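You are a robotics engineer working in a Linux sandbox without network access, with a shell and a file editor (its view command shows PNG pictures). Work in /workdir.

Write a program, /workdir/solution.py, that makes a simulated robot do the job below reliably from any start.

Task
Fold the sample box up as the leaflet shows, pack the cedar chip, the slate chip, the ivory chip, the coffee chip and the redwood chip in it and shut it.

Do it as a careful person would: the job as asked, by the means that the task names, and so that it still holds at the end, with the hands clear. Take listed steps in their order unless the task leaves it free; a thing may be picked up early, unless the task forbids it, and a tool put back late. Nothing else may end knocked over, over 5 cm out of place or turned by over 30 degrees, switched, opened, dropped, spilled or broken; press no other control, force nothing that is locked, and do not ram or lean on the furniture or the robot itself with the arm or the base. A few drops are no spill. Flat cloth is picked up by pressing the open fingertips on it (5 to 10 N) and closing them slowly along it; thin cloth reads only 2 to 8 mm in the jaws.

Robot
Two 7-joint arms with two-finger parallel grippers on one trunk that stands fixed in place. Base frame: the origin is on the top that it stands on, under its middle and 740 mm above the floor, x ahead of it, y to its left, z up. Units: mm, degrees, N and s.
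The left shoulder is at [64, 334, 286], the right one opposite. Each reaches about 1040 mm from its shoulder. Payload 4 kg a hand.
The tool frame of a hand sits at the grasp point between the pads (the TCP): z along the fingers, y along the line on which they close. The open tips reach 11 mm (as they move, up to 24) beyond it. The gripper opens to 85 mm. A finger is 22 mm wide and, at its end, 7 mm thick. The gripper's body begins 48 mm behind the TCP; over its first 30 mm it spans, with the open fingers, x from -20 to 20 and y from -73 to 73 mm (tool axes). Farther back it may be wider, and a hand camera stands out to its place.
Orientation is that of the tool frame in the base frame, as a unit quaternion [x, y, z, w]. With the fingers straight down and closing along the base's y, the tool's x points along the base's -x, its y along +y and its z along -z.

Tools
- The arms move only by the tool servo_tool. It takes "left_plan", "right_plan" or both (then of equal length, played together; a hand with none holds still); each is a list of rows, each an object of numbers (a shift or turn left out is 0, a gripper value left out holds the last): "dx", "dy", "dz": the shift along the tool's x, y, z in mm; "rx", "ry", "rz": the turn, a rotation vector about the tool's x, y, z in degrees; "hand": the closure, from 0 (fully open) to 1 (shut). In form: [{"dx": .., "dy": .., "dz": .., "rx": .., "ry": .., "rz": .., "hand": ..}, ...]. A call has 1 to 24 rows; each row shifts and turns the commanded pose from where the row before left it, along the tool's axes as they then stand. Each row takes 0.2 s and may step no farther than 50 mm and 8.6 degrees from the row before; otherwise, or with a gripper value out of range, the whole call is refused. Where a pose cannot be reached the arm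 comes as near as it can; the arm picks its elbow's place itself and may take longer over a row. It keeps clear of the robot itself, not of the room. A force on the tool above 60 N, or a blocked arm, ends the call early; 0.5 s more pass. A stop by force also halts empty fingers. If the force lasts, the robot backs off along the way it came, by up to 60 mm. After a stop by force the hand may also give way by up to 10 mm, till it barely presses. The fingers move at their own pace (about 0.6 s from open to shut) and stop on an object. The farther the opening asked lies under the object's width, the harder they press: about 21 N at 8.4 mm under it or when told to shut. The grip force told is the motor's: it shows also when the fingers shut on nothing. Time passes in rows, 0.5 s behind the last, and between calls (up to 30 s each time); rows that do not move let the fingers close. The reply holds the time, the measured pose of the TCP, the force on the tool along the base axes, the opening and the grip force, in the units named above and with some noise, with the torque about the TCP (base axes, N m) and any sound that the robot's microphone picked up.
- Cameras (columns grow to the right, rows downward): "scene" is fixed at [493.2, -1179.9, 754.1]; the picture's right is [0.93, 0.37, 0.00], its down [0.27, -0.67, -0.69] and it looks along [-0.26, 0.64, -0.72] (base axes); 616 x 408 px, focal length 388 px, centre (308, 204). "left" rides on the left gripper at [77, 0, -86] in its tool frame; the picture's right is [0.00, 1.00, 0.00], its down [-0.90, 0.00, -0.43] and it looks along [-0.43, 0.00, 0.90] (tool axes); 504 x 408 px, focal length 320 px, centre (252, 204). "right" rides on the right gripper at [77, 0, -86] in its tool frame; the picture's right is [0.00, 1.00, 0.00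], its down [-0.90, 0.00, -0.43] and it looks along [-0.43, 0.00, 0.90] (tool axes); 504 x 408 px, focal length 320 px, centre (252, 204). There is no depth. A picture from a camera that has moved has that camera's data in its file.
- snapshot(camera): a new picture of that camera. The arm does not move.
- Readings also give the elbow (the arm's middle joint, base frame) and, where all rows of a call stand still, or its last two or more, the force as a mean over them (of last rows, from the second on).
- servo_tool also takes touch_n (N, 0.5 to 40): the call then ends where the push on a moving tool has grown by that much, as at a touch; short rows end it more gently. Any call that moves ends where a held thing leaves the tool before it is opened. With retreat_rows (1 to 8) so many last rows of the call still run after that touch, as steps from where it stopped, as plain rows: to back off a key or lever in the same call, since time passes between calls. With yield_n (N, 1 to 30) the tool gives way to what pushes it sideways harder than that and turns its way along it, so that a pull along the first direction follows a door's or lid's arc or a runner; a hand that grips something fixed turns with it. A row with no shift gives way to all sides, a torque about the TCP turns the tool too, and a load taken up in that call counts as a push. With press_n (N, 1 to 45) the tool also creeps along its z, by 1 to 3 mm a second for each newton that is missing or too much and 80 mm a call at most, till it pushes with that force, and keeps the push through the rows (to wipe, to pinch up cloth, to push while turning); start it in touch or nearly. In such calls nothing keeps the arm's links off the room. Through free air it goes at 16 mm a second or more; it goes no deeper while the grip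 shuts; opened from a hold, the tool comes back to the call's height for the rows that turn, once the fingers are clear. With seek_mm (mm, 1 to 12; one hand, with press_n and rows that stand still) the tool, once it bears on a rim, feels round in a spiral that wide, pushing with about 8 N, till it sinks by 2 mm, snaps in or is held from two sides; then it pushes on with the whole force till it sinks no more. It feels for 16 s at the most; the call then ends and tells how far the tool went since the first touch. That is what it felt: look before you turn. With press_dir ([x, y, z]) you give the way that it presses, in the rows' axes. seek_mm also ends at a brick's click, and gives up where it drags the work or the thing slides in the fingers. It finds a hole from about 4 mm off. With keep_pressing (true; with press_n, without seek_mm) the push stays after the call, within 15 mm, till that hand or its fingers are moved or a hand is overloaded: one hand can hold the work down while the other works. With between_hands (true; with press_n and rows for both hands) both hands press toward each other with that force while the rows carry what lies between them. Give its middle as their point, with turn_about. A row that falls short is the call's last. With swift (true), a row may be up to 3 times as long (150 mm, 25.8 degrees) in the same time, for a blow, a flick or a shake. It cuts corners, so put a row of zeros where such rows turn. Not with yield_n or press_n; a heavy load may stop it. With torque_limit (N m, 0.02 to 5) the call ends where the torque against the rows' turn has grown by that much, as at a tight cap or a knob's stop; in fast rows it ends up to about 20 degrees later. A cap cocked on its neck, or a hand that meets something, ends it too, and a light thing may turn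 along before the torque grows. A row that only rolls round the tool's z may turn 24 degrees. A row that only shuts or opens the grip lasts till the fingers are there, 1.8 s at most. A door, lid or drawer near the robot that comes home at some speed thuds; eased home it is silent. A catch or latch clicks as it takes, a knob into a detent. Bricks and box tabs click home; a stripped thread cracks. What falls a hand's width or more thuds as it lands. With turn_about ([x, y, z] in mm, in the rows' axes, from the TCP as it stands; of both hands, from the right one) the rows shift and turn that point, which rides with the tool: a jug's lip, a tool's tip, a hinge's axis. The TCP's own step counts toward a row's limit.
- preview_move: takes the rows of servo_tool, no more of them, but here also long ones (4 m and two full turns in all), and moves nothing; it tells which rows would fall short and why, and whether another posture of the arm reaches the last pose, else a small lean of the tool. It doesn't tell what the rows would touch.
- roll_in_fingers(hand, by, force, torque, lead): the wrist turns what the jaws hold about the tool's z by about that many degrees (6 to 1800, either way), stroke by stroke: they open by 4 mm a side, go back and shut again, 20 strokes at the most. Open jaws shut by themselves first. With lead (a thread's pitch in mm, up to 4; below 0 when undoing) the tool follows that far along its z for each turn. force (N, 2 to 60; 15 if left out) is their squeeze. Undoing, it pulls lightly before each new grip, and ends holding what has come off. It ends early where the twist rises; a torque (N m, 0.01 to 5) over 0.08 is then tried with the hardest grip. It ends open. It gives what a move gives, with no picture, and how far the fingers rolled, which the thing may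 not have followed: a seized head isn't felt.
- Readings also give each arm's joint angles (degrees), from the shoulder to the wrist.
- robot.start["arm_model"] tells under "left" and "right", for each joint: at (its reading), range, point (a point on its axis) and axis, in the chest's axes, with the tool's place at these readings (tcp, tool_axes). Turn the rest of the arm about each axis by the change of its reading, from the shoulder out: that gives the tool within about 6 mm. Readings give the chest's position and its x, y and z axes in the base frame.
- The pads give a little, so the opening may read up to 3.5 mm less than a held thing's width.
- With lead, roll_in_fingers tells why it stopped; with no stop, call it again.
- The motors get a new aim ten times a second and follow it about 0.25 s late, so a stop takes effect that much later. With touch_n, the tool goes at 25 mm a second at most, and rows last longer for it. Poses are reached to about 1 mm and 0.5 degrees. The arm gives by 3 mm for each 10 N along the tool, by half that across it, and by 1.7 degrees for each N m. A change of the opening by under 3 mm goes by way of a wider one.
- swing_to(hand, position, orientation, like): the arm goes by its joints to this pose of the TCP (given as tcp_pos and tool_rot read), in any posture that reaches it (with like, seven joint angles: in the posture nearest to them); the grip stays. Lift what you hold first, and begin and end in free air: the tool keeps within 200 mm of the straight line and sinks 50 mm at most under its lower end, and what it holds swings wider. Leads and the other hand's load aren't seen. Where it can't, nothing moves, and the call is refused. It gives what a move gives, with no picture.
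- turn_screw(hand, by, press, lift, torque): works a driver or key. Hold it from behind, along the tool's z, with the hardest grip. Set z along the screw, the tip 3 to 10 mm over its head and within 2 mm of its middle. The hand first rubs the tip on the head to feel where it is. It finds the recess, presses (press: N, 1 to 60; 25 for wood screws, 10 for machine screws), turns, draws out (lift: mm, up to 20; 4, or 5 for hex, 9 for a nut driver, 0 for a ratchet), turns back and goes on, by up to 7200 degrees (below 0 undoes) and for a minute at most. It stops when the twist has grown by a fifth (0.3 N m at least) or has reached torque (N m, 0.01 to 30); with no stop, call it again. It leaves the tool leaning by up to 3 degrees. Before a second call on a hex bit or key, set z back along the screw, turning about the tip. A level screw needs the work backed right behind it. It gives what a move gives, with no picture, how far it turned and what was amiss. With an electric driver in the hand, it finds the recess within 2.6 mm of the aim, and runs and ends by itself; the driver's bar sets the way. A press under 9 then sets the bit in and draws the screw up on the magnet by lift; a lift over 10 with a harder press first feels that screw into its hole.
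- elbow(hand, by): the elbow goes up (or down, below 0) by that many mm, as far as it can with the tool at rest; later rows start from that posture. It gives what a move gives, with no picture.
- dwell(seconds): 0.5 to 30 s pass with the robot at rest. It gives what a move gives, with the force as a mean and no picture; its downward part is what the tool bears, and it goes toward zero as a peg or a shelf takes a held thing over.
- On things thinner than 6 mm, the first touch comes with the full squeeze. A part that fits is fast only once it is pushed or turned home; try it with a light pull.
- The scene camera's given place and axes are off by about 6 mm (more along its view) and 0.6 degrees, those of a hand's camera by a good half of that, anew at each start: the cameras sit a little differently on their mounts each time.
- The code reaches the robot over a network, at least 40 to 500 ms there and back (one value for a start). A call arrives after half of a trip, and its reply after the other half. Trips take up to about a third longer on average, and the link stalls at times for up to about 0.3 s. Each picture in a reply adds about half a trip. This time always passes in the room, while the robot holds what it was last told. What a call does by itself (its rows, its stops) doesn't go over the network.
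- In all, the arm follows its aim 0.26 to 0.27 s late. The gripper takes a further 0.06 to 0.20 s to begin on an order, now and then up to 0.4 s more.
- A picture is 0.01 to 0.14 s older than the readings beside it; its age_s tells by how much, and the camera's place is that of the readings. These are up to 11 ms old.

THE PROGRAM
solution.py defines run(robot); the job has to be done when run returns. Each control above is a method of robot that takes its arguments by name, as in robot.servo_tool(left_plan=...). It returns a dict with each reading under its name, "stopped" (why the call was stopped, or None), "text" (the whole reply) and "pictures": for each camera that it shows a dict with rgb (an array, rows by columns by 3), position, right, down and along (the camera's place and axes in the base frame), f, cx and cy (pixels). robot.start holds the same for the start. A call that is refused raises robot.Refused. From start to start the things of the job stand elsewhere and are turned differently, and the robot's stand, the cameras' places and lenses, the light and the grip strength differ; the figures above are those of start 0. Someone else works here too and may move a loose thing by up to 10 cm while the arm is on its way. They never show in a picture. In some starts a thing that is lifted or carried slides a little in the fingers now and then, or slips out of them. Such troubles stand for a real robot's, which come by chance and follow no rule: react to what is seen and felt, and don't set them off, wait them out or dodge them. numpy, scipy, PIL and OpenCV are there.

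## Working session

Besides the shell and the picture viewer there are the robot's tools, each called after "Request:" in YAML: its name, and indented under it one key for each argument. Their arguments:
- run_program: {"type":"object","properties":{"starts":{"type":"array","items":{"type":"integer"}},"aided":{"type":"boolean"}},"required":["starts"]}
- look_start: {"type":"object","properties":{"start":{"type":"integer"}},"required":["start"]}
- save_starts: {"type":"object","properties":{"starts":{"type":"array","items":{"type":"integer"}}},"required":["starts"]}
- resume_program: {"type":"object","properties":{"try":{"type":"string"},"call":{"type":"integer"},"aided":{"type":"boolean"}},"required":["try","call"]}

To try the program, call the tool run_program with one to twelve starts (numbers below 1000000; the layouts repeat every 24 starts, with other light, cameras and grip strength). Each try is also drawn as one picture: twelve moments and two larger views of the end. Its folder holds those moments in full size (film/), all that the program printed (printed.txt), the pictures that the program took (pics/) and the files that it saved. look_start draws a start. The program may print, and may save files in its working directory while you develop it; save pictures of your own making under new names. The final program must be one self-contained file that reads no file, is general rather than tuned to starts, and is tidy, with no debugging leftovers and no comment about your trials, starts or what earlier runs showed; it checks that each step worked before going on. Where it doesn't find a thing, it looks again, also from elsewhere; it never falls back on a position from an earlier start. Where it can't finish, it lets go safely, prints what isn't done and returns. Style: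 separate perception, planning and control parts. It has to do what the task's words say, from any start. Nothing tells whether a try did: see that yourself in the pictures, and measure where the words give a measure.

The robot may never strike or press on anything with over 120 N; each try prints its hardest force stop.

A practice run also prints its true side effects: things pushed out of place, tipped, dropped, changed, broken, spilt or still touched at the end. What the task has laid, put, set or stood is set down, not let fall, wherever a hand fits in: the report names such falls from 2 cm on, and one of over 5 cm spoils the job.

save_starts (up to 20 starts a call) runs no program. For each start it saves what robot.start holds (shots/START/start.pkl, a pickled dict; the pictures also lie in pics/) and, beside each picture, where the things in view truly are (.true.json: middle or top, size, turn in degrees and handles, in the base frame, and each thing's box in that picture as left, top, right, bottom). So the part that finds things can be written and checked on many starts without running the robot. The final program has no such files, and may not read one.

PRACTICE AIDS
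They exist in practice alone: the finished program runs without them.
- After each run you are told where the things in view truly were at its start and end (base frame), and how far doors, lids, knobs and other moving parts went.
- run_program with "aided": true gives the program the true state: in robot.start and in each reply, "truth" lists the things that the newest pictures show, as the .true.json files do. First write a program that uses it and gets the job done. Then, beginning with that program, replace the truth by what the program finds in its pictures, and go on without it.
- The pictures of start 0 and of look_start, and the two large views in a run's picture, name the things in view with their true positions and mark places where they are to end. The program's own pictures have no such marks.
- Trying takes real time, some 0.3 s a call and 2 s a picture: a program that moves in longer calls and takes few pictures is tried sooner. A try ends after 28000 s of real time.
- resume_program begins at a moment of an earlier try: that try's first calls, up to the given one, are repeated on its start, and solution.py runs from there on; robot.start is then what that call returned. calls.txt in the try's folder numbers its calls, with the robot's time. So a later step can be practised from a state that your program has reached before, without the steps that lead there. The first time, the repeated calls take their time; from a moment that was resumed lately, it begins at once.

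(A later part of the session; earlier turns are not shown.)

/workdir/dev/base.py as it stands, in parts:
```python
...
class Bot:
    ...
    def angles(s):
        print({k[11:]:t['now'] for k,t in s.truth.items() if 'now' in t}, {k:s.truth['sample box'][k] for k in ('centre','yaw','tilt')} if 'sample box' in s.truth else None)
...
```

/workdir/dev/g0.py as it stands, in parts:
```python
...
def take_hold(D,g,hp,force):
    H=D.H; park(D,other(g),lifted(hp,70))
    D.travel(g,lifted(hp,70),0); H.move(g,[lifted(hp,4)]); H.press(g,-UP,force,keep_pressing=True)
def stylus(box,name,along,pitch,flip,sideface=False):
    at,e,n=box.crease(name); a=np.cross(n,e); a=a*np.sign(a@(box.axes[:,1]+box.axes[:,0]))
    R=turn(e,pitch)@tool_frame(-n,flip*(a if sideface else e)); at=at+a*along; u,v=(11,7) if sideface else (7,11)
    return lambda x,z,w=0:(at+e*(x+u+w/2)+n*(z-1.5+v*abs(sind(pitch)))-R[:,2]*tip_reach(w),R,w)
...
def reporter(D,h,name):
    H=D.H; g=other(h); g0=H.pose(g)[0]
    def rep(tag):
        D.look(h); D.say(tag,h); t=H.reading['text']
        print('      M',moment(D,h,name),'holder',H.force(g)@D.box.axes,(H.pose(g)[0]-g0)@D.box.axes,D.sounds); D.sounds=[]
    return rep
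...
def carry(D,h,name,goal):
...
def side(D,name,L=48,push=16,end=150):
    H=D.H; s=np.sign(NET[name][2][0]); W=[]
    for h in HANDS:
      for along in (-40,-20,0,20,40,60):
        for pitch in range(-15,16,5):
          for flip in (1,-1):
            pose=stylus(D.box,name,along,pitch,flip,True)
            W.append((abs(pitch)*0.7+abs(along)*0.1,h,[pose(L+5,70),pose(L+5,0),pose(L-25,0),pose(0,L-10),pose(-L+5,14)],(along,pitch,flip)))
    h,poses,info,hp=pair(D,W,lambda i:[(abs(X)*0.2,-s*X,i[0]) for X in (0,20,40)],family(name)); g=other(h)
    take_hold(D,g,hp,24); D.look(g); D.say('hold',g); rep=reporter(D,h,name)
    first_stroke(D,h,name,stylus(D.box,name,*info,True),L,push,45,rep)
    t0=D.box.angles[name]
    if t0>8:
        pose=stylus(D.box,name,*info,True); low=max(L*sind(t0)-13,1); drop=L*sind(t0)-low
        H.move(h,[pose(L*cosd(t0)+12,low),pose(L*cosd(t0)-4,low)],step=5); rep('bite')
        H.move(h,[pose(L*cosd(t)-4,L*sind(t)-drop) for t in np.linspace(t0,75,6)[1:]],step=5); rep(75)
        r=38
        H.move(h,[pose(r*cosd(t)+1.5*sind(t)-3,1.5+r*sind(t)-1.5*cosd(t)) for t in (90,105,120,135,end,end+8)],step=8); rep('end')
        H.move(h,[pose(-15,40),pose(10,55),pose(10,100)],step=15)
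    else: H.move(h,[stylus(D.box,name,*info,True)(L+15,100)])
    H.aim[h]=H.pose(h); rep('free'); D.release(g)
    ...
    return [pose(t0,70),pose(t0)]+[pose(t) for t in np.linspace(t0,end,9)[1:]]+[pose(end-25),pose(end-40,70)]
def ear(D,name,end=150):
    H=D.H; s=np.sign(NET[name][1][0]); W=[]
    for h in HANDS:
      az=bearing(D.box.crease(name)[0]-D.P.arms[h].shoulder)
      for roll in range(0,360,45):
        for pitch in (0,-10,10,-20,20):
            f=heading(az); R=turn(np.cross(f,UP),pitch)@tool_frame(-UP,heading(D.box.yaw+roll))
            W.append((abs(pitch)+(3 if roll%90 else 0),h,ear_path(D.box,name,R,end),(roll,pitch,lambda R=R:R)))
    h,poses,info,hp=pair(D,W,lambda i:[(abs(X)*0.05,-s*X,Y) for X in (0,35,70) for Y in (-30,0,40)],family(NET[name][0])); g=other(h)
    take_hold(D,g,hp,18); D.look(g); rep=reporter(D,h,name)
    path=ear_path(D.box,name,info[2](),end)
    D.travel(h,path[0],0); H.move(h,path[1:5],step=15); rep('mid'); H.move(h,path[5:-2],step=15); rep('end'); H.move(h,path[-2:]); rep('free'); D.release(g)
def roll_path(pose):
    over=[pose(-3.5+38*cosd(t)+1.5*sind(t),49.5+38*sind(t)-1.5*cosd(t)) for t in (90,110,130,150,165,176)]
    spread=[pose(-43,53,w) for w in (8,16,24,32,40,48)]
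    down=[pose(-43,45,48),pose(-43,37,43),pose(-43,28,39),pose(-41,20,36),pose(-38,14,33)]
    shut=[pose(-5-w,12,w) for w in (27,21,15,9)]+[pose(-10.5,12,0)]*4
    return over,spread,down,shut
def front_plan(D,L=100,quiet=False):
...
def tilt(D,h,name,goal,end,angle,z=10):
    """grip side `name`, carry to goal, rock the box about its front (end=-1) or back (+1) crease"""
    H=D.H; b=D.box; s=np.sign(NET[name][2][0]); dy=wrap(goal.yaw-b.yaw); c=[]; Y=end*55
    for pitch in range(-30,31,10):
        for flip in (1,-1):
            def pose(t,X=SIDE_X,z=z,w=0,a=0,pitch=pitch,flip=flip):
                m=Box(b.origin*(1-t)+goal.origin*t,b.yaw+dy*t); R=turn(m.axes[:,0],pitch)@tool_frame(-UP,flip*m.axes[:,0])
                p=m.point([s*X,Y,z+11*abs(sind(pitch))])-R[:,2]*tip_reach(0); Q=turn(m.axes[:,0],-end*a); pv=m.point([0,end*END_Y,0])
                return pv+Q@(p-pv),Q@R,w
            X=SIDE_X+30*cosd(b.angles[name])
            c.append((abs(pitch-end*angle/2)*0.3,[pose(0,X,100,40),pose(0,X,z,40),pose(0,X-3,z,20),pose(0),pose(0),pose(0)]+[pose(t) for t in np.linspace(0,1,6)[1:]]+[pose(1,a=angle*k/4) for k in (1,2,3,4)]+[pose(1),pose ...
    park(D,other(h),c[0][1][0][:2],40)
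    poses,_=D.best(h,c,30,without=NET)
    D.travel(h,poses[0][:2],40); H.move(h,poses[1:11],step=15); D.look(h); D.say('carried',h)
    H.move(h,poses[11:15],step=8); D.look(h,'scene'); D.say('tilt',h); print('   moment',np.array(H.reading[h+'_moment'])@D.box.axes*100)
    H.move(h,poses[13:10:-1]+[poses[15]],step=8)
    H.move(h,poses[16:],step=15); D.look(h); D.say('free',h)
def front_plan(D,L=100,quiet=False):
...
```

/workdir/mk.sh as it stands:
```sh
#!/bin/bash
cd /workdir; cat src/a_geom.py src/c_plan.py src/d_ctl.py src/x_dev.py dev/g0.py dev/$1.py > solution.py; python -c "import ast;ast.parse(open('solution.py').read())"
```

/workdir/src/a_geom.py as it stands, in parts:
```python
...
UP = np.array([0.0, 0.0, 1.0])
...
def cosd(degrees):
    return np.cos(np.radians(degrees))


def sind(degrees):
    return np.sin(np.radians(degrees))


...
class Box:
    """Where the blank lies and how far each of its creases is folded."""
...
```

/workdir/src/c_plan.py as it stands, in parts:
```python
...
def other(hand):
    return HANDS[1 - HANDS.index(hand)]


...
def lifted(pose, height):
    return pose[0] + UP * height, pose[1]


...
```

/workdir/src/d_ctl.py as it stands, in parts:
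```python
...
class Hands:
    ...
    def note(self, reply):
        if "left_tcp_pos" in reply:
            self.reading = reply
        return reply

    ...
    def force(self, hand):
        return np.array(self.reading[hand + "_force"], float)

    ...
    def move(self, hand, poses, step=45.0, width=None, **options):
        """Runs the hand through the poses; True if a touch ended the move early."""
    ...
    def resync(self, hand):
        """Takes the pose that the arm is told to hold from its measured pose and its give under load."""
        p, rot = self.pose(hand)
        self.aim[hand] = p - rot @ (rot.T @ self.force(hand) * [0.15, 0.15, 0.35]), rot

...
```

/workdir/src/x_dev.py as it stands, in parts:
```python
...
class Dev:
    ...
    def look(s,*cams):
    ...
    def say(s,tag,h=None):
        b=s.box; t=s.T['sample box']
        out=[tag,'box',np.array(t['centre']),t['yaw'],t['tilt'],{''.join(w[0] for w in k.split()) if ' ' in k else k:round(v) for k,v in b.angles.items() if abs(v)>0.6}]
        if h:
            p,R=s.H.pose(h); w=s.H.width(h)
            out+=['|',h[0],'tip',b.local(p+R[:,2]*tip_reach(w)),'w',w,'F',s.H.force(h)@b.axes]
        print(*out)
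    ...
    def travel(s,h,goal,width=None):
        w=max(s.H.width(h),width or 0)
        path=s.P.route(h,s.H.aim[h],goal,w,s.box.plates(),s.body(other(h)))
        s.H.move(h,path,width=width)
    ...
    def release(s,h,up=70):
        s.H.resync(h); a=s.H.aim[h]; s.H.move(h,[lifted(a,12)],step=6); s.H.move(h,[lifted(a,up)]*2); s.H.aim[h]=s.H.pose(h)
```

View /workdir/pics/a.png

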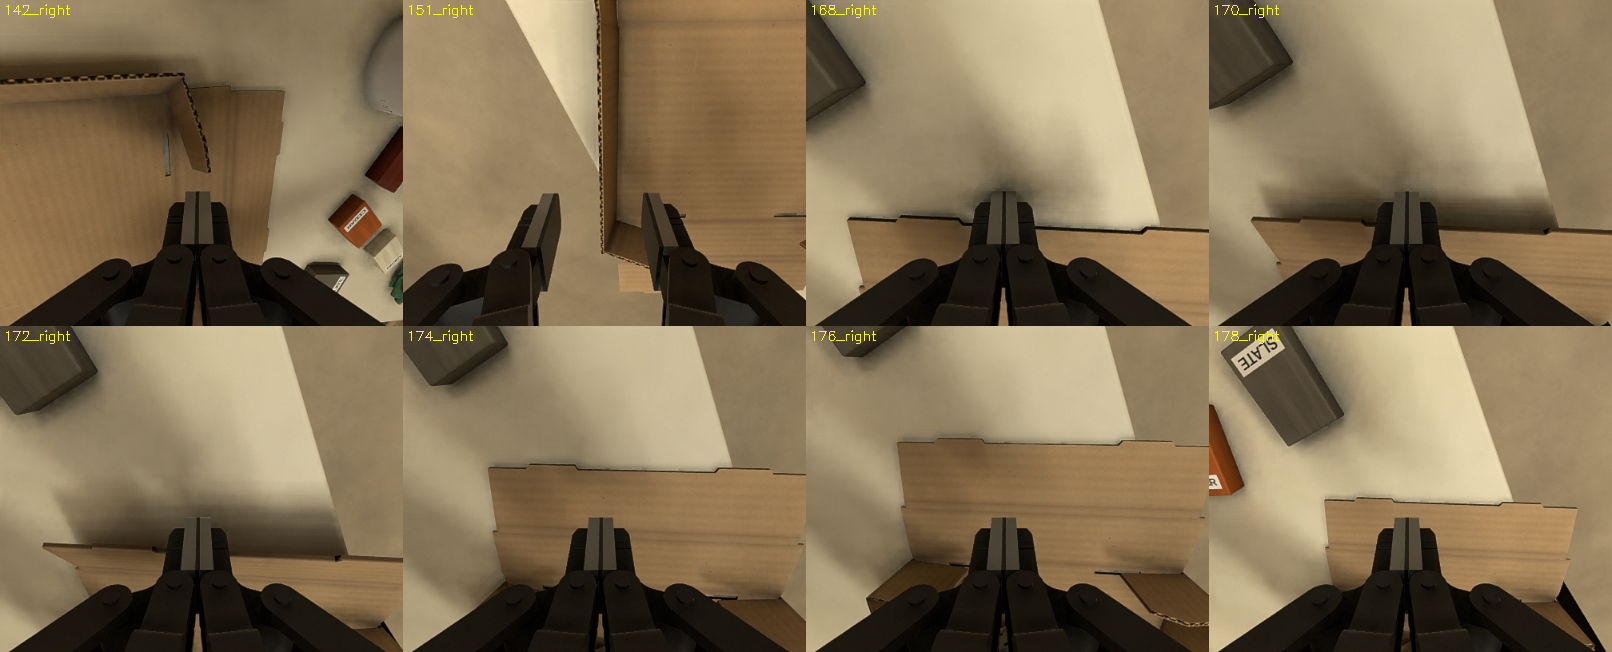

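```bash
cd /workdir; cat > dev/sheet.py <<'EOF'
import sys,glob,cv2,numpy as np,os
run,cols,sc,pat=sys.argv[1],int(sys.argv[2]),float(sys.argv[3]),sys.argv[4]
a,b=(int(sys.argv[5]),int(sys.argv[6])) if len(sys.argv)>6 else (0,9999)
d=sorted(glob.glob('/workdir/runs/*'))[-1] if run=='last' else sorted(glob.glob(f'/workdir/runs/{run}*'))[-1]
f=sorted([x for x in glob.glob(f'{d}/pics/*.png') if pat in x and a<=int(os.path.basename(x).split('_')[0])<=b],key=lambda x:int(os.path.basename(x).split('_')[0]))
ims=[]
for x in f:
    im=cv2.imread(x); im=im[:,(im.shape[1]-504)//2:][:,:504]; im=cv2.resize(im,None,fx=sc,fy=sc,interpolation=cv2.INTER_AREA if sc<1 else cv2.INTER_CUBIC)
    cv2.putText(im,os.path.basename(x)[:-4],(3,14),0,0.5,(0,255,255),1); ims.append(im)
while len(ims)%cols: ims.append(ims[0]*0)
cv2.imwrite('/workdir/pics/a.png',np.vstack([np.hstack(ims[i:i+cols]) for i in range(0,len(ims),cols)])); print(d,len(f))
EOF
python dev/sheet.py 044 3 0.8 right.png 176 187
```

```text
/workdir/runs/044_start2 6
```

View /workdir/pics/a.png

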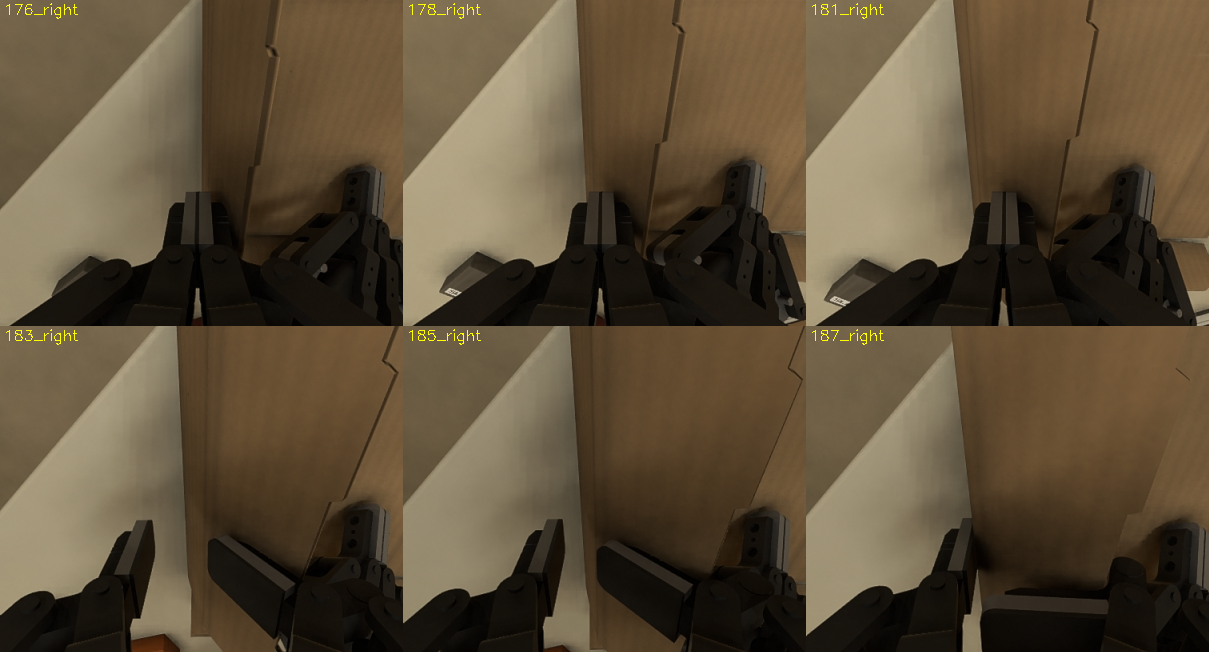

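```bash
cd /workdir
grep -n "end" runs/039_start2/printed.txt | cut -c1-200 | head; cat >> dev/g0.py <<'EOF'
def front(D,L=99):
    H=D.H; name='front wall'
    h,poses,info,hp=front_plan(D); g=other(h); along,pitch,flip,p0=info
    take_hold(D,g,hp,24); D.look(g); D.say('hold',g); rep0=reporter(D,h,name)
    def rep(tag): D.look('scene',g); rep0(tag)
    t0=D.box.angles[name]
    pose=stylus(D.box,name,along,pitch,flip)
    def far(t): return stylus(D.box,name,along,np.interp(t,[t0,80],[p0,pitch]),flip)
    def up(t,back=0): return far(t)(L*cosd(t)+5+back,L*sind(t)-np.interp(t,[t0,65,90],[28,14,9]))
    a=up(t0,12); D.travel(h,lifted(a,80)); H.move(h,[a],step=20)
    H.move(h,[up(t) for t in (t0,t0+8,t0+16,t0+24,65,75,85,92)],step=8); rep(92)
    pose=stylus(D.box,name,along,pitch,flip)
    def on(t,r): return pose(-3.5+r*cosd(t)+1.5*sind(t),49.5+r*sind(t)-1.5*cosd(t))
    over=[on(t,np.interp(t,[90,140,176],[43,38,38])) for t in (105,120,135,150,165,178)]
    _,spread,down,shut=roll_path(pose)
    for tag,part in zip(('over1','over2','over','spread','down1','down','shut1','shut'),(over[:2],over[2:4],over[4:],spread,down[:2],down[2:],shut[:3],shut[3:])):
        H.move(h,part,step=10); rep(tag)
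        if H.force(h)[2]>22: break
    H.move(h,[pose(-10.5-15,12,30)]*3*(tag=='shut')+[pose(-25.5,100,30)]); rep('free'); D.release(g)
EOF
cat > dev/g2.py <<'EOF'
def run(robot):
    D=Dev(robot); H=D.H; D.leaf=([-96,-612,133],87); D.look('scene','right','left')
    front(D); D.look(); D.say('FRONT')
EOF
./mk.sh g2
```

```text
15:end box [ 244. -561.    2.] -177.0 0 {'ls': 144, 'lfe': -19, 'lbe': -19} | r tip [-89.8 -18.2  26.7] w 0.0 F [-5.9 -2.5 15. ]
33:end box [ 309. -574.    1.] -156.0 0 {'rs': 146, 'rfe': -25, 'rbe': -25, 'ls': 74, 'lfe': -7, 'lbe': -7} | r tip [91.9 -0.4 23.9] w 0.2 F [12.5 -1.3 17. ]
40:end box [ 303. -576.    2.] -156.0 0 {'rs': 75, 'rfe': -12, 'rbe': -12, 'ls': 69, 'lfe': 153, 'lbe': -7} | r tip [-81.7 -51.5  22.3] w 0.2 F [ 0.9  0.4 -0.3]
47:end box [ 304. -579.    2.] -156.0 0 {'rs': 73, 'rfe': 151, 'rbe': -12, 'ls': 67, 'lfe': 79, 'lbe': -7} | r tip [ 81.9 -51.   20.9] w 0.2 F [-0.6  0.3  0.5]
```

Request:
resume_program:
  try: "runs/044_start2"
  call: 127
  aided: true

```text
start 2: the program ran to its end; ended at 295 s after 35 calls; force stops 0; side effects: none; picture: runs/045_start2/film.png
truly, at the start (base frame, mm): sample box middle [285.0, -547.0, 2.0], turned -179.0 degrees; cedar chip middle [235.0, -258.0, 10.0], turned -21.0 degrees; sample box inside top [285.0, -548.0, 3.0], turned -179.0 degrees; slate chip middle [335.0, -249.0, 10.0], turned -178.0 degrees; ivory chip middle [273.0, -144.0, 10.0], turned 155.0 degrees; coffee chip middle [152.0, -151.0, 10.0], turned -4.0 degrees; redwood chip middle [144.0, -254.0, 10.0], turned -98.0 degrees; sample box left side middle [420.0, -544.0, 2.0], turned to 0.0 degrees (shut 90.0, open 0.0); sample box left back ear middle [422.0, -654.0, 2.0],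 turned to 0.0 degrees (shut 90.0, open 0.0); sample box left front ear middle [418.0, -431.0, 2.0], turned to -0.0 degrees (shut 90.0, open 0.0); sample box left lid wing middle [415.0, -763.0, 2.0], turned to 0.0 degrees (shut 90.0, open 0.0); sample box back wall middle [287.0, -657.0, 2.0], turned to -0.0 degrees (shut 90.0, open 0.0); sample box front wall middle [282.0, -436.0, 2.0], turned to -0.0 degrees (shut 90.0, open 0.0); sample box lid middle [289.0, -763.0, 2.0], turned to 0.0 degrees (shut 90.0, open 0.0); sample box wall top middle [282.0, -408.0, 2.0], turned to -0.0 degrees (shut 90.0, open 0.0); sample box inner wall middle [281.0, -382.0, 2.0], turned to -0.0 degrees (shut 90.0, open 0.0)
truly, at the end (base frame, mm): sample box middle [326.0, -527.0, 2.0], turned 138.0 degrees; cedar chip middle [235.0, -258.0, 10.0], turned -21.0 degrees; sample box inside top [325.0, -529.0, 3.0], turned 138.0 degrees; slate chip middle [335.0, -249.0, 10.0], turned -178.0 degrees; ivory chip middle [273.0, -144.0, 10.0], turned 155.0 degrees; coffee chip middle [152.0, -151.0, 10.0], turned -4.0 degrees; redwood chip middle [144.0, -254.0, 10.0], turned -98.0 degrees; sample box inner wall middle [411.0, -433.0, 68.0], turned to 1.0 degrees (shut 90.0, open 0.0); sample box wall top middle [405.0, -440.0, 43.0], turned to 13.9 degrees (shut 90.0, open 0.0); sample box right side middle [237.0, -447.0, 24.0], turned to 69.3 degrees (shut 90.0, open 0.0); sample box front wall middle [394.0, -452.0, 21.0], turned to 52.5 degrees (shut 90.0, open 0.0); sample box back wall middle [252.0, -609.0, 2.0], turned to 0.0 degrees (shut 90.0, open 0.0); sample box left front ear middle [455.0, -524.0, 34.0], turned to 78.7 degrees (shut 90.0, open 0.0); sample box right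 back ear middle [159.0, -525.0, 22.0], turned to -11.9 degrees (shut 90.0, open 0.0); sample box right front ear middle [317.0, -398.0, 34.0], turned to 77.8 degrees (shut 90.0, open 0.0); sample box left side middle [415.0, -608.0, 24.0], turned to 68.6 degrees (shut 90.0, open 0.0)
truly, parts that move: sample box left side turns from 90 (shut) to 0 (open) degrees: 0 at the start, 0 to 91.9 on the way, 68.6 at the end; sample box left back ear turns from 90 (shut) to 0 (open) degrees: 0 at the start, -7.3 to 0 on the way, -7.3 at the end; sample box left front ear turns from 90 (shut) to 0 (open) degrees: -0 at the start, -0 to 120.6 on the way, 78.7 at the end; sample box left lid wing turns from 90 (shut) to 0 (open) degrees: 0 at the start, 0 to 0 on the way, 0 at the end; sample box back wall turns from 90 (shut) to 0 (open) degrees: -0 at the start, -2.2 to 0.2 on the way, 0 at the end; sample box front wall turns from 90 (shut) to 0 (open) degrees: -0 at the start, -0 to 98.6 on the way, 52.5 at the end; sample box lid turns from 90 (shut) to 0 (open) degrees: 0 at the start, -0.2 to 0 on the way, -0.2 at the end; sample box wall top turns from 90 (shut) to 0 (open) degrees: -0 at the start, -1.5 to 33.8 on the way, 13.9 at the end
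 pair 1.7 right [0, 10, -1, 0] (25.0, 35.0, 0, 35, -1)
hold box [ 327. -529.    2.] 138.0 0 {'fw': 28, 'rs': 70, 'rfe': 77, 'rbe': -12, 'ls': 74, 'lfe': 79, 'lbe': -7} | l tip [25.6 37.3  8.7] w 0.2 F [ 6.9 -5.4 23.2]
92 box [ 326. -533.    2.] 138.0 0 {'fw': 85, 'wt': 6, 'iw': 5, 'rs': 70, 'rfe': 88, 'rbe': -12, 'ls': 72, 'lfe': 88, 'lbe': -7} | r tip [  2.8 -98.9  94.4] w 0.1 F [-1.4 -1.7  0.9]
      M 0.15 holder [ 3.8 -1.1 23. ] [-1.4  2.5  0. ] []
over1 box [ 326. -533.    2.] 138.0 0 {'fw': 96, 'wt': 12, 'iw': 10, 'rs': 69, 'rfe': 109, 'rbe': -12, 'ls': 71, 'lfe': 112, 'lbe': -7} | r tip [  1.6 -71.5  89. ] w 0.1 F [ 0.4 -2.4  2.2]
      M 0.25 holder [ 4.1 -1.  22.7] [-1.4  2.6  0. ] []
over2 box [ 326. -533.    1.] 138.0 0 {'fw': 99, 'wt': 26, 'iw': 13, 'rs': 68, 'rfe': 117, 'rbe': -12, 'ls': 69, 'lfe': 120, 'lbe': -7} | r tip [  0.9 -58.   77.5] w 0.1 F [ 1.  -3.8  8.3]
      M 0.58 holder [ 3.2 -1.3 22.7] [-1.4  2.6 -0.1] []
over box [ 326. -533.    1.] 138.0 0 {'fw': 94, 'wt': 34, 'iw': 13, 'rs': 69, 'rfe': 117, 'rbe': -12, 'ls': 68, 'lfe': 109, 'lbe': -7} | r tip [  0.7 -58.8  75.5] w 0.1 F [  8.6 -14.7  45. ]
      M 2.65 holder [ 3.3 -2.5 21.8] [-1.8  2.9 -0.4] []
free box [ 326. -533.    2.] 138.0 0 {'fw': 54, 'wt': 14, 'iw': 1, 'rs': 69, 'rfe': 78, 'rbe': -12, 'ls': 69, 'lfe': 79, 'lbe': -7} | r tip [  2.  -83.  103.2] w 30.3 F [ 0.7 -0.6 -0.1]
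      M 0.06 holder [ 3.1  0.2 23.3] [-2.   3.7 -0.1] []
FRONT box [ 326. -527.    2.] 138.0 0 {'fw': 52, 'wt': 14, 'iw': 1, 'rs': 69, 'rfe': 78, 'rbe': -12, 'ls': 69, 'lfe': 79, 'lbe': -7}
```

```bash
cd /workdir; cut -c1-170 runs/039_start2/printed.txt | sed -n 10,20p; grep -n "" runs/039_start2/calls.txt | sed -n 8,36p | cut -d: -f2| cut -c1-60 | tr '\n' ';'; echo; cut -c1-200 runs/034*/printed.txt | tail -22; tail -22 runs/034*/calls.txt | tr '\n' ';'
```

```text
      M 0.01 holder [ 7.8 -3.4 23.9] [ 9.4  3.6 -0.1] []
bite box [ 243. -561.    2.] -177.0 0 {'ls': 24} | r tip [-167.   -19.     7.5] w 0.0 F [-5.  -2.7  0.3]
      M 0.02 holder [ 8.6 -2.9 22.5] [ 9.3  3.7 -0.1] []
75 box [ 244. -561.    2.] -177.0 0 {'ls': 78} | r tip [-133.5  -18.6   35.2] w 0.0 F [-4.2 -0.3  1. ]
      M 0.13 holder [ 8.3 -3.7 23.2] [ 9.2  3.7 -0.1] []
end box [ 244. -561.    2.] -177.0 0 {'ls': 144, 'lfe': -19, 'lbe': -19} | r tip [-89.8 -18.2  26.7] w 0.0 F [-5.9 -2.5 15. ]
      M 0.58 holder [ 7.3 -3.6 23.4] [ 9.2  3.8 -0.1] []
free box [ 244. -561.    2.] -177.0 0 {'ls': 74, 'lfe': -7, 'lbe': -7} | r tip [-131.3  -18.5  101.7] w 0.0 F [-0.3 -0.1 -0.6]
      M 0.04 holder [ 7.3 -3.7 23.7] [ 9.1  3.8 -0.1] []
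 best right 24.8 (0, 0)
carried box [ 291. -571.    2.] -155.0 0 {'ls': 74, 'lfe': -7, 'lbe': -7} | r tip [-120.4   -3.5  101.8] w 40.1 F [ 0.1  0.3 -0.7]
8 19.8 s servo_tool;9 21.1 s servo_tool;10 21.3 s snapshot;11 25.0 s servo_tool;12 30.6 s servo_tool;13 36.1 s servo_tool;14 37.1 s servo_tool;15 38.3 s servo_tool;16 40.6 s servo_tool;17 40.8 s snapshot;18 44.1 s servo_tool;19 45.4 s servo_tool;20 46.6 s servo_tool;21 47.8 s servo_tool;22 48.7 s servo_tool;23 50.0 s servo_tool;24 51.1 s servo_tool;25 52.3 s servo_tool;26 53.4 s servo_tool;27 54.3 s servo_tool;28 55.3 s servo_tool;29 55.5 s snapshot;30 59.5 s servo_tool;31 59.7 s snapshot;32 62.2 s servo_tool;33 62.4 s snapshot;34 65.1 s servo_tool;35 65.3 s snapshot;36 68.1 s servo_tool;
      M 0.16 holder [ 6.  -3.7 23.8] [5.7 3.2 0.1]
110 box [ 291. -560.    2.] -179.0 0 {'rs': 11, 'ls': 101} | r tip [-110.5  -20.1   42.6] w 0.0 F [-2.3  0.   9.4]
      M 0.17 holder [ 6.2 -3.4 22.9] [5.7 3.2 0.1]
130 box [ 291. -560.    2.] -179.0 0 {'rs': 11, 'ls': 125} | r tip [-94.7 -20.   35.1] w 0.0 F [ 3.5 -0.1 10.9]
      M 0.14 holder [ 6.2 -4.  22.9] [5.7 3.2 0.1]
145 box [ 291. -560.    2.] -179.0 0 {'rs': 11, 'ls': 138, 'lfe': -6, 'lbe': -6} | r tip [-88.3 -20.4  28.5] w 0.0 F [ 1.5 -0.4 10.3]
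      M 0.27 holder [ 6.  -3.3 22.5] [5.6 3.2 0.1]
155 box [ 291. -560.    2.] -179.0 0 {'rs': 11, 'ls': 143, 'lfe': -18, 'lbe': -18} | r tip [-87.4 -19.9  23.8] w 0.0 F [-2.6 -1.7 15.9]
      M 0.55 holder [ 5.6 -3.  22.5] [5.6 3.3 0.1]
162 box [ 291. -560.    2.] -179.0 0 {'rs': 11, 'ls': 147, 'lfe': -28, 'lbe': -28} | r tip [-85.9 -19.7  21.6] w 0.0 F [-2.5 -2.4 16.6]
      M 0.59 holder [ 5.1 -3.1 22.8] [5.6 3.3 0.1]
150 box [ 292. -560.    2.] -179.0 0 {'rs': 11, 'ls': 144, 'lfe': -25, 'lbe': -25} | r tip [-86.3 -19.6  23.1] w 0.0 F [-1.4  0.3  6.2]
      M 0.23 holder [ 5.  -3.2 23.2] [5.6 3.3 0.1]
135 box [ 292. -560.    2.] -179.0 0 {'rs': 11, 'ls': 134, 'lfe': -10, 'lbe': -10} | r tip [-91.3 -20.5  28.5] w 0.0 F [-1.6  2.1  1.2]
      M 0.07 holder [ 5.4 -3.8 23.1] [5.6 3.3 0.1]
120 box [ 292. -560.    2.] -179.0 0 {'rs': 11, 'ls': 120, 'lfe': -10, 'lbe': -10} | r tip [-100.3  -20.8   34.5] w 0.0 F [-1.7 -1.1  0.9]
      M 0.07 holder [ 5.3 -2.7 23.9] [5.5 3.3 0.1]
105 box [ 292. -560.    2.] -179.0 0 {'rs': 11, 'ls': 108, 'lfe': -10, 'lbe': -10} | r tip [-109.2  -20.2   38.2] w 0.0 F [-0.7  0.1  0.1]
      M 0.03 holder [ 5.6 -2.5 22.1] [5.5 3.3 0.1]
free box [ 292. -560.    2.] -179.0 0 {'rs': 11, 'ls': 82, 'lfe': -10, 'lbe': -10} | r tip [-131.1  -19.1   97.9] w 0.0 F [ 0.1 -0.  -0.2]
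      M -0.01 holder [ 5.5 -2.7 23.8] [5.5 3.4 0.1]
end box [ 294. -557.    2.] -180.0 0 {'rs': 11, 'ls': 82, 'lfe': -10, 'lbe': -10}
64 76.7 s snapshot;65 78.0 s servo_tool;66 78.2 s snapshot;67 79.4 s servo_tool;68 79.6 s snapshot;69 80.7 s servo_tool;70 80.9 s snapshot;71 81.9 s servo_tool;72 82.1 s snapshot;73 83.2 s servo_tool;74 83.4 s snapshot;75 84.6 s servo_tool;76 84.8 s snapshot;77 86.0 s servo_tool;78 86.2 s snapshot;79 87.5 s servo_tool;80 87.7 s snapshot;81 89.3 s servo_tool;82 89.5 s snapshot;83 90.7 s servo_tool;84 92.1 s servo_tool;85 92.2 s snapshot;
```

```bash
cd /workdir; cat > dev/g3.py <<'EOF'
def run(robot):
    D=Dev(robot); H=D.H; h='right'; H.resync(h); D.look('scene',h); D.say('start',h)
    p,R=H.aim[h]; e=-D.box.axes[:,0]
    def free(tag):
        H.move(h,[(p+e*10+UP*18,R),(p+e*32+UP*30,R),(p+e*45+UP*70,R)],step=15); D.look('scene',h); D.say(tag+' free',h)
        for t in (5,20):
            H.note(robot.dwell(seconds=t)); D.look('scene',h); D.say('   +%d'%t)
    def again(dz):
        H.move(h,[(p+e*60+UP*70,R),(p+e*60+UP*14,R),(p+e*35+UP*16,R),(p+e*15+UP*12,R),(p+UP*dz,R)],step=10); D.look('scene',h); D.say('pressed',h)
    H.note(robot.dwell(seconds=10)); D.look('scene',h); D.say('held',h); free('10s')
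    again(0)
    for k in range(2): H.note(robot.dwell(seconds=30))
    D.look('scene',h); D.say('held',h); free('60s')
    again(-10); free('hard')
    again(-10)
    for k in range(2): H.note(robot.dwell(seconds=30))
    D.look('scene',h); D.say('held',h); free('hard 60s')
EOF
./mk.sh g3
```

```text
(no output)
```

Request:
resume_program:
  try: "runs/039_start2"
  call: 39
  aided: true

```text
start 2: the program ran to its end; ended at 344 s after 58 calls; force stops 0; side effects: sample box is still touched; picture: runs/046_start2/film.png
truly, at the start (base frame, mm): sample box middle [285.0, -547.0, 2.0], turned -179.0 degrees; cedar chip middle [235.0, -258.0, 10.0], turned -21.0 degrees; sample box inside top [285.0, -548.0, 3.0], turned -179.0 degrees; slate chip middle [335.0, -249.0, 10.0], turned -178.0 degrees; ivory chip middle [273.0, -144.0, 10.0], turned 155.0 degrees; coffee chip middle [152.0, -151.0, 10.0], turned -4.0 degrees; redwood chip middle [144.0, -254.0, 10.0], turned -98.0 degrees; sample box left side middle [420.0, -544.0, 2.0], turned to 0.0 degrees (shut 90.0, open 0.0); sample box left back ear middle [422.0, -654.0, 2.0], turned to 0.0 degrees (shut 90.0, open 0.0); sample box left front ear middle [418.0, -431.0, 2.0], turned to -0.0 degrees (shut 90.0, open 0.0); sample box left lid wing middle [415.0, -763.0, 2.0], turned to 0.0 degrees (shut 90.0, open 0.0); sample box back wall middle [287.0, -657.0, 2.0], turned to -0.0 degrees (shut 90.0, open 0.0); sample box front wall middle [282.0, -436.0, 2.0], turned to -0.0 degrees (shut 90.0, open 0.0); sample box lid middle [289.0, -763.0, 2.0], turned to 0.0 degrees (shut 90.0, open 0.0); sample box wall top middle [282.0, -408.0, 2.0], turned to -0.0 degrees (shut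 90.0, open 0.0); sample box inner wall middle [281.0, -382.0, 2.0], turned to -0.0 degrees (shut 90.0, open 0.0)
truly, at the end (base frame, mm): sample box middle [247.0, -562.0, 2.0], turned -177.0 degrees; cedar chip middle [235.0, -258.0, 10.0], turned -21.0 degrees; sample box inside top [247.0, -564.0, 3.0], turned -177.0 degrees; ivory chip middle [273.0, -144.0, 10.0], turned 155.0 degrees; redwood chip middle [144.0, -254.0, 10.0], turned -98.0 degrees; sample box front wall middle [241.0, -451.0, 2.0], turned to 0.0 degrees (shut 90.0, open 0.0); sample box left side middle [355.0, -556.0, 26.0], turned to 95.8 degrees (shut 90.0, open 0.0); sample box wall top middle [239.0, -424.0, 2.0], turned to -0.0 degrees (shut 90.0, open 0.0); sample box right side middle [111.0, -569.0, 2.0], turned to 0.2 degrees (shut 90.0, open 0.0); sample box left front ear middle [370.0, -451.0, 27.0], turned to -43.6 degrees (shut 90.0, open 0.0); sample box right front ear middle [105.0, -457.0, 2.0], turned to 0.1 degrees (shut 90.0, open 0.0); sample box inner wall middle [238.0, -397.0, 2.0], turned to -0.0 degrees (shut 90.0, open 0.0); sample box left back ear middle [379.0, -658.0, 27.0], turned to -43.6 degrees (shut 90.0, open 0.0); sample box back wall middle [252.0, -672.0, 2.0], turned to 0.1 degrees (shut 90.0, open 0.0); sample box right back ear middle [117.0, -679.0, 2.0], turned to 0.3 degrees (shut 90.0, open 0.0); sample box lid middle [258.0, -778.0, 2.0], turned to -0.0 degrees (shut 90.0, open 0.0)
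truly, parts that move: sample box left side turns from 90 (shut) to 0 (open) degrees: 0 at the start, 0 to 160.1 on the way, 95.8 at the end; sample box left back ear turns from 90 (shut) to 0 (open) degrees: 0 at the start, -76.2 to 0.5 on the way, -43.6 at the end; sample box left front ear turns from 90 (shut) to 0 (open) degrees: -0 at the start, -76.3 to -0 on the way, -43.6 at the end; sample box left lid wing turns from 90 (shut) to 0 (open) degrees: 0 at the start, 0 to 0 on the way, 0 at the end; sample box back wall turns from 90 (shut) to 0 (open) degrees: -0 at the start, -0 to 0.1 on the way, 0.1 at the end; sample box front wall turns from 90 (shut) to 0 (open) degrees: -0 at the start, -0 to 0.1 on the way, 0 at the end; sample box lid turns from 90 (shut) to 0 (open) degrees: 0 at the start, -0.1 to 0 on the way, -0 at the end; sample box wall top turns from 90 (shut) to 0 (open) degrees: -0 at the start, -0 to -0 on the way, -0 at the end
start box [ 244. -561.    2.] -177.0 0 {'ls': 146, 'lfe': -26, 'lbe': -26} | r tip [-89.5 -18.5  26.2] w 0.0 F [-6.5 -1.7 11.8]
held box [ 244. -561.    2.] -177.0 0 {'ls': 149, 'lfe': -40, 'lbe': -40} | r tip [-87.6 -18.   22.9] w 0.0 F [-4.6 -1.   6.7]
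10s free box [ 244. -561.    2.] -177.0 0 {'ls': 89, 'lfe': -20, 'lbe': -20} | r tip [-129.5  -18.4   88.4] w 0.0 F [ 0.3  0.4 -0.8]
   +5 box [ 244. -561.    2.] -177.0 0 {'ls': 89, 'lfe': -20, 'lbe': -20}
   +20 box [ 245. -561.    2.] -177.0 0 {'ls': 89, 'lfe': -20, 'lbe': -20}
pressed box [ 245. -561.    2.] -177.0 0 {'ls': 149, 'lfe': -37, 'lbe': -37} | r tip [-91.1 -19.1  22.7] w 0.0 F [-12.2  -3.    6.3]
held box [ 245. -561.    2.] -177.0 0 {'ls': 152, 'lfe': -50, 'lbe': -50} | r tip [-87.5 -18.3  21. ] w 0.0 F [-6.4 -0.4  5.9]
60s free box [ 245. -562.    2.] -177.0 0 {'ls': 91, 'lfe': -27, 'lbe': -27} | r tip [-130.1  -20.1   87.5] w 0.0 F [-0.3 -0.2 -0.1]
   +5 box [ 245. -562.    2.] -177.0 0 {'ls': 91, 'lfe': -27, 'lbe': -27}
   +20 box [ 246. -562.    2.] -177.0 0 {'ls': 91, 'lfe': -27, 'lbe': -27}
pressed box [ 246. -562.    2.] -177.0 0 {'ls': 160, 'lfe': -73, 'lbe': -73} | r tip [-89.2 -19.5  17.9] w 0.0 F [-7.5 -3.3 16.5]
hard free box [ 246. -562.    2.] -177.0 0 {'ls': 93, 'lfe': -34, 'lbe': -35} | r tip [-128.3  -17.9   87.8] w 0.0 F [-0.2 -0.6 -0.3]
   +5 box [ 246. -562.    2.] -177.0 0 {'ls': 93, 'lfe': -34, 'lbe': -35}
   +20 box [ 246. -562.    2.] -177.0 0 {'ls': 93, 'lfe': -34, 'lbe': -34}
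pressed box [ 246. -562.    2.] -177.0 0 {'ls': 160, 'lfe': -75, 'lbe': -75} | r tip [-86.7 -18.7  15.8] w 0.0 F [-7.6 -1.9 11.6]
held box [ 246. -562.    2.] -177.0 0 {'ls': 160, 'lfe': -76, 'lbe': -76} | r tip [-86.3 -18.3  15.6] w 0.0 F [-7.6 -2.1 12.4]
hard 60s free box [ 246. -562.    2.] -177.0 0 {'ls': 96, 'lfe': -44, 'lbe': -44} | r tip [-127.6  -18.3   85.5] w 0.0 F [-0.2  0.7  0. ]
   +5 box [ 246. -562.    2.] -177.0 0 {'ls': 96, 'lfe': -44, 'lbe': -44}
   +20 box [ 247. -562.    2.] -177.0 0 {'ls': 96, 'lfe': -44, 'lbe': -44}
```

```bash
cd /workdir
cat dev/g1.py | tail -12
python - <<'EOF'
s=open('/workdir/dev/g0.py').read()
s=s.replace("for t in (90,105,120,135,end,end+8)],step=8); rep('end')","for t in (90,105,120,135,end,end+8)],step=8); dwell(D,10); rep('end')")
s=s.replace("H.move(h,path[5:-2],step=15); rep('end')","H.move(h,path[5:-2],step=15); dwell(D,8); rep('end')")
s=s.replace("H.move(h,poses[11:15],step=8); D.look","H.move(h,poses[11:15],step=8); dwell(D,6); D.look")
s=s.replace("def ear(D,name,end=150)","def ear(D,name,end=144)")
s+='''def dwell(D,t): D.H.note(D.robot.dwell(seconds=t))
'''
open('/workdir/dev/g0.py','w').write(s)
EOF
cat > dev/g2.py <<'EOF'
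def run(robot):
    D=Dev(robot); H=D.H; D.leaf=([-96,-612,133],87); h='right'; H.resync(h); D.look('scene','right','left')
    p,R=H.aim[h]; e=-D.box.axes[:,0]; dwell(D,8)
    H.move(h,[(p+e*10+UP*18,R),(p+e*32+UP*30,R),(p+e*45+UP*70,R)],step=15); D.release('left'); D.look('scene',h); D.say('free',h)
    carry(D,'right','left side',Box((290,-570),205))
    side(D,'right side'); D.look()
    ear(D,'left front ear'); D.look(); ear(D,'right front ear'); D.look()
    tilt(D,'right','left side',Box((325,-525),138),-1,60)
    front(D); D.look(); D.say('FRONT')
EOF
./mk.sh g2
```

```text
        deep+=min(miss*1.4,10); H.move(h,[pose(L-deep,-2)],step=4)
    D.look(h); D.say('in %d'%deep,h); print('   holder',H.force(g)@D.box.axes,(H.pose(g)[0]-g0)@D.box.axes)
    for t in steps:
        H.move(h,[pose(L*cosd(t)-deep-min(t/8,2),L*sind(t)-1)]*2,step=3)
        D.look(h); th=D.box.angles[name]; D.say(t,h); print('   slip',(H.pose(h)[0][2]-tip_reach(0)-(1.5+L*sind(th)-1.5*cosd(th))).round(1),'holder',H.force(g)@D.box.axes,(H.pose(g)[0]-g0)@D.box.axes)
        if H.force(h)@e<2: break
    H.move(h,[pose(L+10,30),pose(L+10,100)]); D.look(h); D.say('free',h)
def run(robot):
    D=Dev(robot); H=D.H; D.look()
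    D.hold('left',0,20,24,w=0); D.look('left'); D.say('hold','left')
    lift(D,'right','right side',20,16,(14,24,34))
    lift(D,'right','left side',20,16,(14,34),pitch=10,side=True)
```

Request:
resume_program:
  try: "runs/039_start2"
  call: 39
  aided: true

```text
start 2: the program ran to its end; ended at 323 s after 124 calls; force stops 0; side effects: none; picture: runs/047_start2/film.png
truly, at the start (base frame, mm): sample box middle [285.0, -547.0, 2.0], turned -179.0 degrees; cedar chip middle [235.0, -258.0, 10.0], turned -21.0 degrees; sample box inside top [285.0, -548.0, 3.0], turned -179.0 degrees; slate chip middle [335.0, -249.0, 10.0], turned -178.0 degrees; ivory chip middle [273.0, -144.0, 10.0], turned 155.0 degrees; coffee chip middle [152.0, -151.0, 10.0], turned -4.0 degrees; redwood chip middle [144.0, -254.0, 10.0], turned -98.0 degrees; sample box left side middle [420.0, -544.0, 2.0], turned to 0.0 degrees (shut 90.0, open 0.0); sample box left back ear middle [422.0, -654.0, 2.0], turned to 0.0 degrees (shut 90.0, open 0.0); sample box left front ear middle [418.0, -431.0, 2.0], turned to -0.0 degrees (shut 90.0, open 0.0); sample box left lid wing middle [415.0, -763.0, 2.0], turned to 0.0 degrees (shut 90.0, open 0.0); sample box back wall middle [287.0, -657.0, 2.0], turned to -0.0 degrees (shut 90.0, open 0.0); sample box front wall middle [282.0, -436.0, 2.0], turned to -0.0 degrees (shut 90.0, open 0.0); sample box lid middle [289.0, -763.0, 2.0], turned to 0.0 degrees (shut 90.0, open 0.0); sample box wall top middle [282.0, -408.0, 2.0], turned to -0.0 degrees (shut 90.0, open 0.0); sample box inner wall middle [281.0, -382.0, 2.0], turned to -0.0 degrees (shut 90.0, open 0.0)
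truly, at the end (base frame, mm): sample box middle [326.0, -528.0, 2.0], turned 138.0 degrees; cedar chip middle [235.0, -258.0, 10.0], turned -21.0 degrees; sample box inside top [325.0, -529.0, 3.0], turned 138.0 degrees; slate chip middle [335.0, -249.0, 10.0], turned -178.0 degrees; ivory chip middle [273.0, -144.0, 10.0], turned 155.0 degrees; coffee chip middle [152.0, -151.0, 10.0], turned -4.0 degrees; redwood chip middle [144.0, -254.0, 10.0], turned -98.0 degrees; sample box inner wall middle [412.0, -433.0, 67.0], turned to 1.0 degrees (shut 90.0, open 0.0); sample box right side middle [241.0, -450.0, 26.0], turned to 82.7 degrees (shut 90.0, open 0.0); sample box wall top middle [406.0, -440.0, 41.0], turned to 21.9 degrees (shut 90.0, open 0.0); sample box front wall middle [395.0, -452.0, 20.0], turned to 49.2 degrees (shut 90.0, open 0.0); sample box back wall middle [251.0, -609.0, 2.0], turned to 0.0 degrees (shut 90.0, open 0.0); sample box right back ear middle [160.0, -521.0, 24.0], turned to -28.8 degrees (shut 90.0, open 0.0); sample box left front ear middle [444.0, -521.0, 27.0], turned to 88.5 degrees (shut 90.0, open 0.0); sample box right front ear middle [319.0, -408.0, 29.0], turned to 89.5 degrees (shut 90.0, open 0.0); sample box left side middle [409.0, -603.0, 26.0], turned to 88.1 degrees (shut 90.0, open 0.0)
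truly, parts that move: sample box left side turns from 90 (shut) to 0 (open) degrees: 0 at the start, 0 to 149.1 on the way, 88.1 at the end; sample box left back ear turns from 90 (shut) to 0 (open) degrees: 0 at the start, -38.3 to 0 on the way, -18.2 at the end; sample box left front ear turns from 90 (shut) to 0 (open) degrees: -0 at the start, -38.4 to 152 on the way, 88.5 at the end; sample box left lid wing turns from 90 (shut) to 0 (open) degrees: 0 at the start, 0 to 0.1 on the way, 0 at the end; sample box back wall turns from 90 (shut) to 0 (open) degrees: -0 at the start, -2.2 to 0.2 on the way, 0 at the end; sample box front wall turns from 90 (shut) to 0 (open) degrees: -0 at the start, -0.1 to 91 on the way, 49.2 at the end; sample box lid turns from 90 (shut) to 0 (open) degrees: 0 at the start, -1.3 to 0.1 on the way, -0 at the end; sample box wall top turns from 90 (shut) to 0 (open) degrees: -0 at the start, -1.5 to 48 on the way, 21.9 at the end
 [-0.5 -0.2  0.3]
      M 0.03 holder [-3.   0.1 17.3] [-4.1  2.9 -0.1] []
free box [ 311. -575.    2.] -158.0 0 {'wt': 1, 'rs': 83, 'rfe': 90, 'rbe': -29, 'ls': 78, 'lfe': 85, 'lbe': -18} | r tip [ 70.3 -83.4  94.1] w 0.1 F [-0.7  0.1  0.4]
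      M 0.0 holder [-4.  -2.3 18.3] [-4.   3.  -0.1] []
 best right 43.1 (-55, -30)
carried box [ 326. -526.    2.] 138.0 0 {'wt': 1, 'rs': 83, 'rfe': 89, 'rbe': -29, 'ls': 90, 'lfe': 85, 'lbe': -18} | r tip [-112.   -54.1   14.9] w 3.2 F [ 0.2 -0.2  0.1]
tilt box [ 359. -491.   79.] 136.0 59 {'fw': 58, 'wt': 2, 'bw': -2, 'lid': -1, 'rs': 83, 'rfe': 88, 'rbe': -29, 'ls': 92, 'lfe': 89, 'lbe': -18} | r tip [-109.2  -40.2   35.8] w 3.2 F [1.  0.3 3.6]
   moment [-17.3 -20.9   5. ]
free box [ 326. -525.    2.] 138.0 0 {'fw': 30, 'wt': 1, 'lid': -1, 'rs': 83, 'rfe': 88, 'rbe': -29, 'ls': 89, 'lfe': 88, 'lbe': -18} | r tip [-118.7  -52.9  108.5] w 39.8 F [-0.1  0.6 -0.8]
 pair 1.7 right [0, 10, -1, 0] (25.0, 35.0, 0, 35, -1)
hold box [ 327. -531.    2.] 138.0 0 {'fw': 30, 'wt': 1, 'rs': 83, 'rfe': 88, 'rbe': -29, 'ls': 88, 'lfe': 88, 'lbe': -18} | l tip [28.1 37.2  8.6] w 0.0 F [ 7.6 -5.  23.2]
92 box [ 327. -534.    2.] 138.0 0 {'fw': 86, 'wt': 6, 'iw': 5, 'rs': 83, 'rfe': 89, 'rbe': -29, 'ls': 88, 'lfe': 89, 'lbe': -18} | r tip [  1.  -98.   94.3] w 0.0 F [-0.8 -2.2  1.3]
      M 0.2 holder [ 2.8 -1.5 23.3] [-1.5  2.9 -0.1] []
over1 box [ 327. -534.    1.] 138.0 0 {'fw': 91, 'wt': 17, 'iw': 13, 'rs': 83, 'rfe': 95, 'rbe': -29, 'ls': 88, 'lfe': 100, 'lbe': -18} | r tip [ -0.4 -72.8  88.9] w 0.0 F [ 0.8 -3.9  1.2]
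      M 0.36 holder [ 2.9 -0.4 22.4] [-1.6  3.  -0.1] []
over2 box [ 327. -534.    1.] 138.0 0 {'fw': 91, 'wt': 40, 'iw': 13, 'rs': 83, 'rfe': 95, 'rbe': -29, 'ls': 88, 'lfe': 100, 'lbe': -18} | r tip [ -1.9 -59.7  74.7] w 0.0 F [-0.3 -2.8  6.8]
      M 0.44 holder [ 2.7 -1.1 22.9] [-1.7  3.1 -0.1] []
over box [ 327. -535.    1.] 138.0 0 {'fw': 89, 'wt': 48, 'iw': 9, 'rs': 83, 'rfe': 93, 'rbe': -29, 'ls': 88, 'lfe': 90, 'lbe': -18} | r tip [ -1.5 -60.9  73.1] w 0.0 F [  8.5 -12.8  40.7]
      M 2.24 holder [ 4.1 -2.4 22.4] [-1.9  3.  -0.4] []
free box [ 327. -535.    2.] 138.0 0 {'fw': 50, 'wt': 22, 'iw': 1, 'rs': 83, 'rfe': 90, 'rbe': -29, 'ls': 88, 'lfe': 89, 'lbe': -18} | r tip [ -0.4 -85.4 104.3] w 29.9 F [ 0.8 -0.3  0.6]
      M 0.03 holder [ 1.6  0.3 23.4] [-2.6  4.2  0. ] []
FRONT box [ 326. -528.    2.] 138.0 0 {'fw': 49, 'wt': 22, 'iw': 1, 'rs': 83, 'rfe': 90, 'rbe': -29, 'ls': 88, 'lfe': 88, 'lbe': -18}
```

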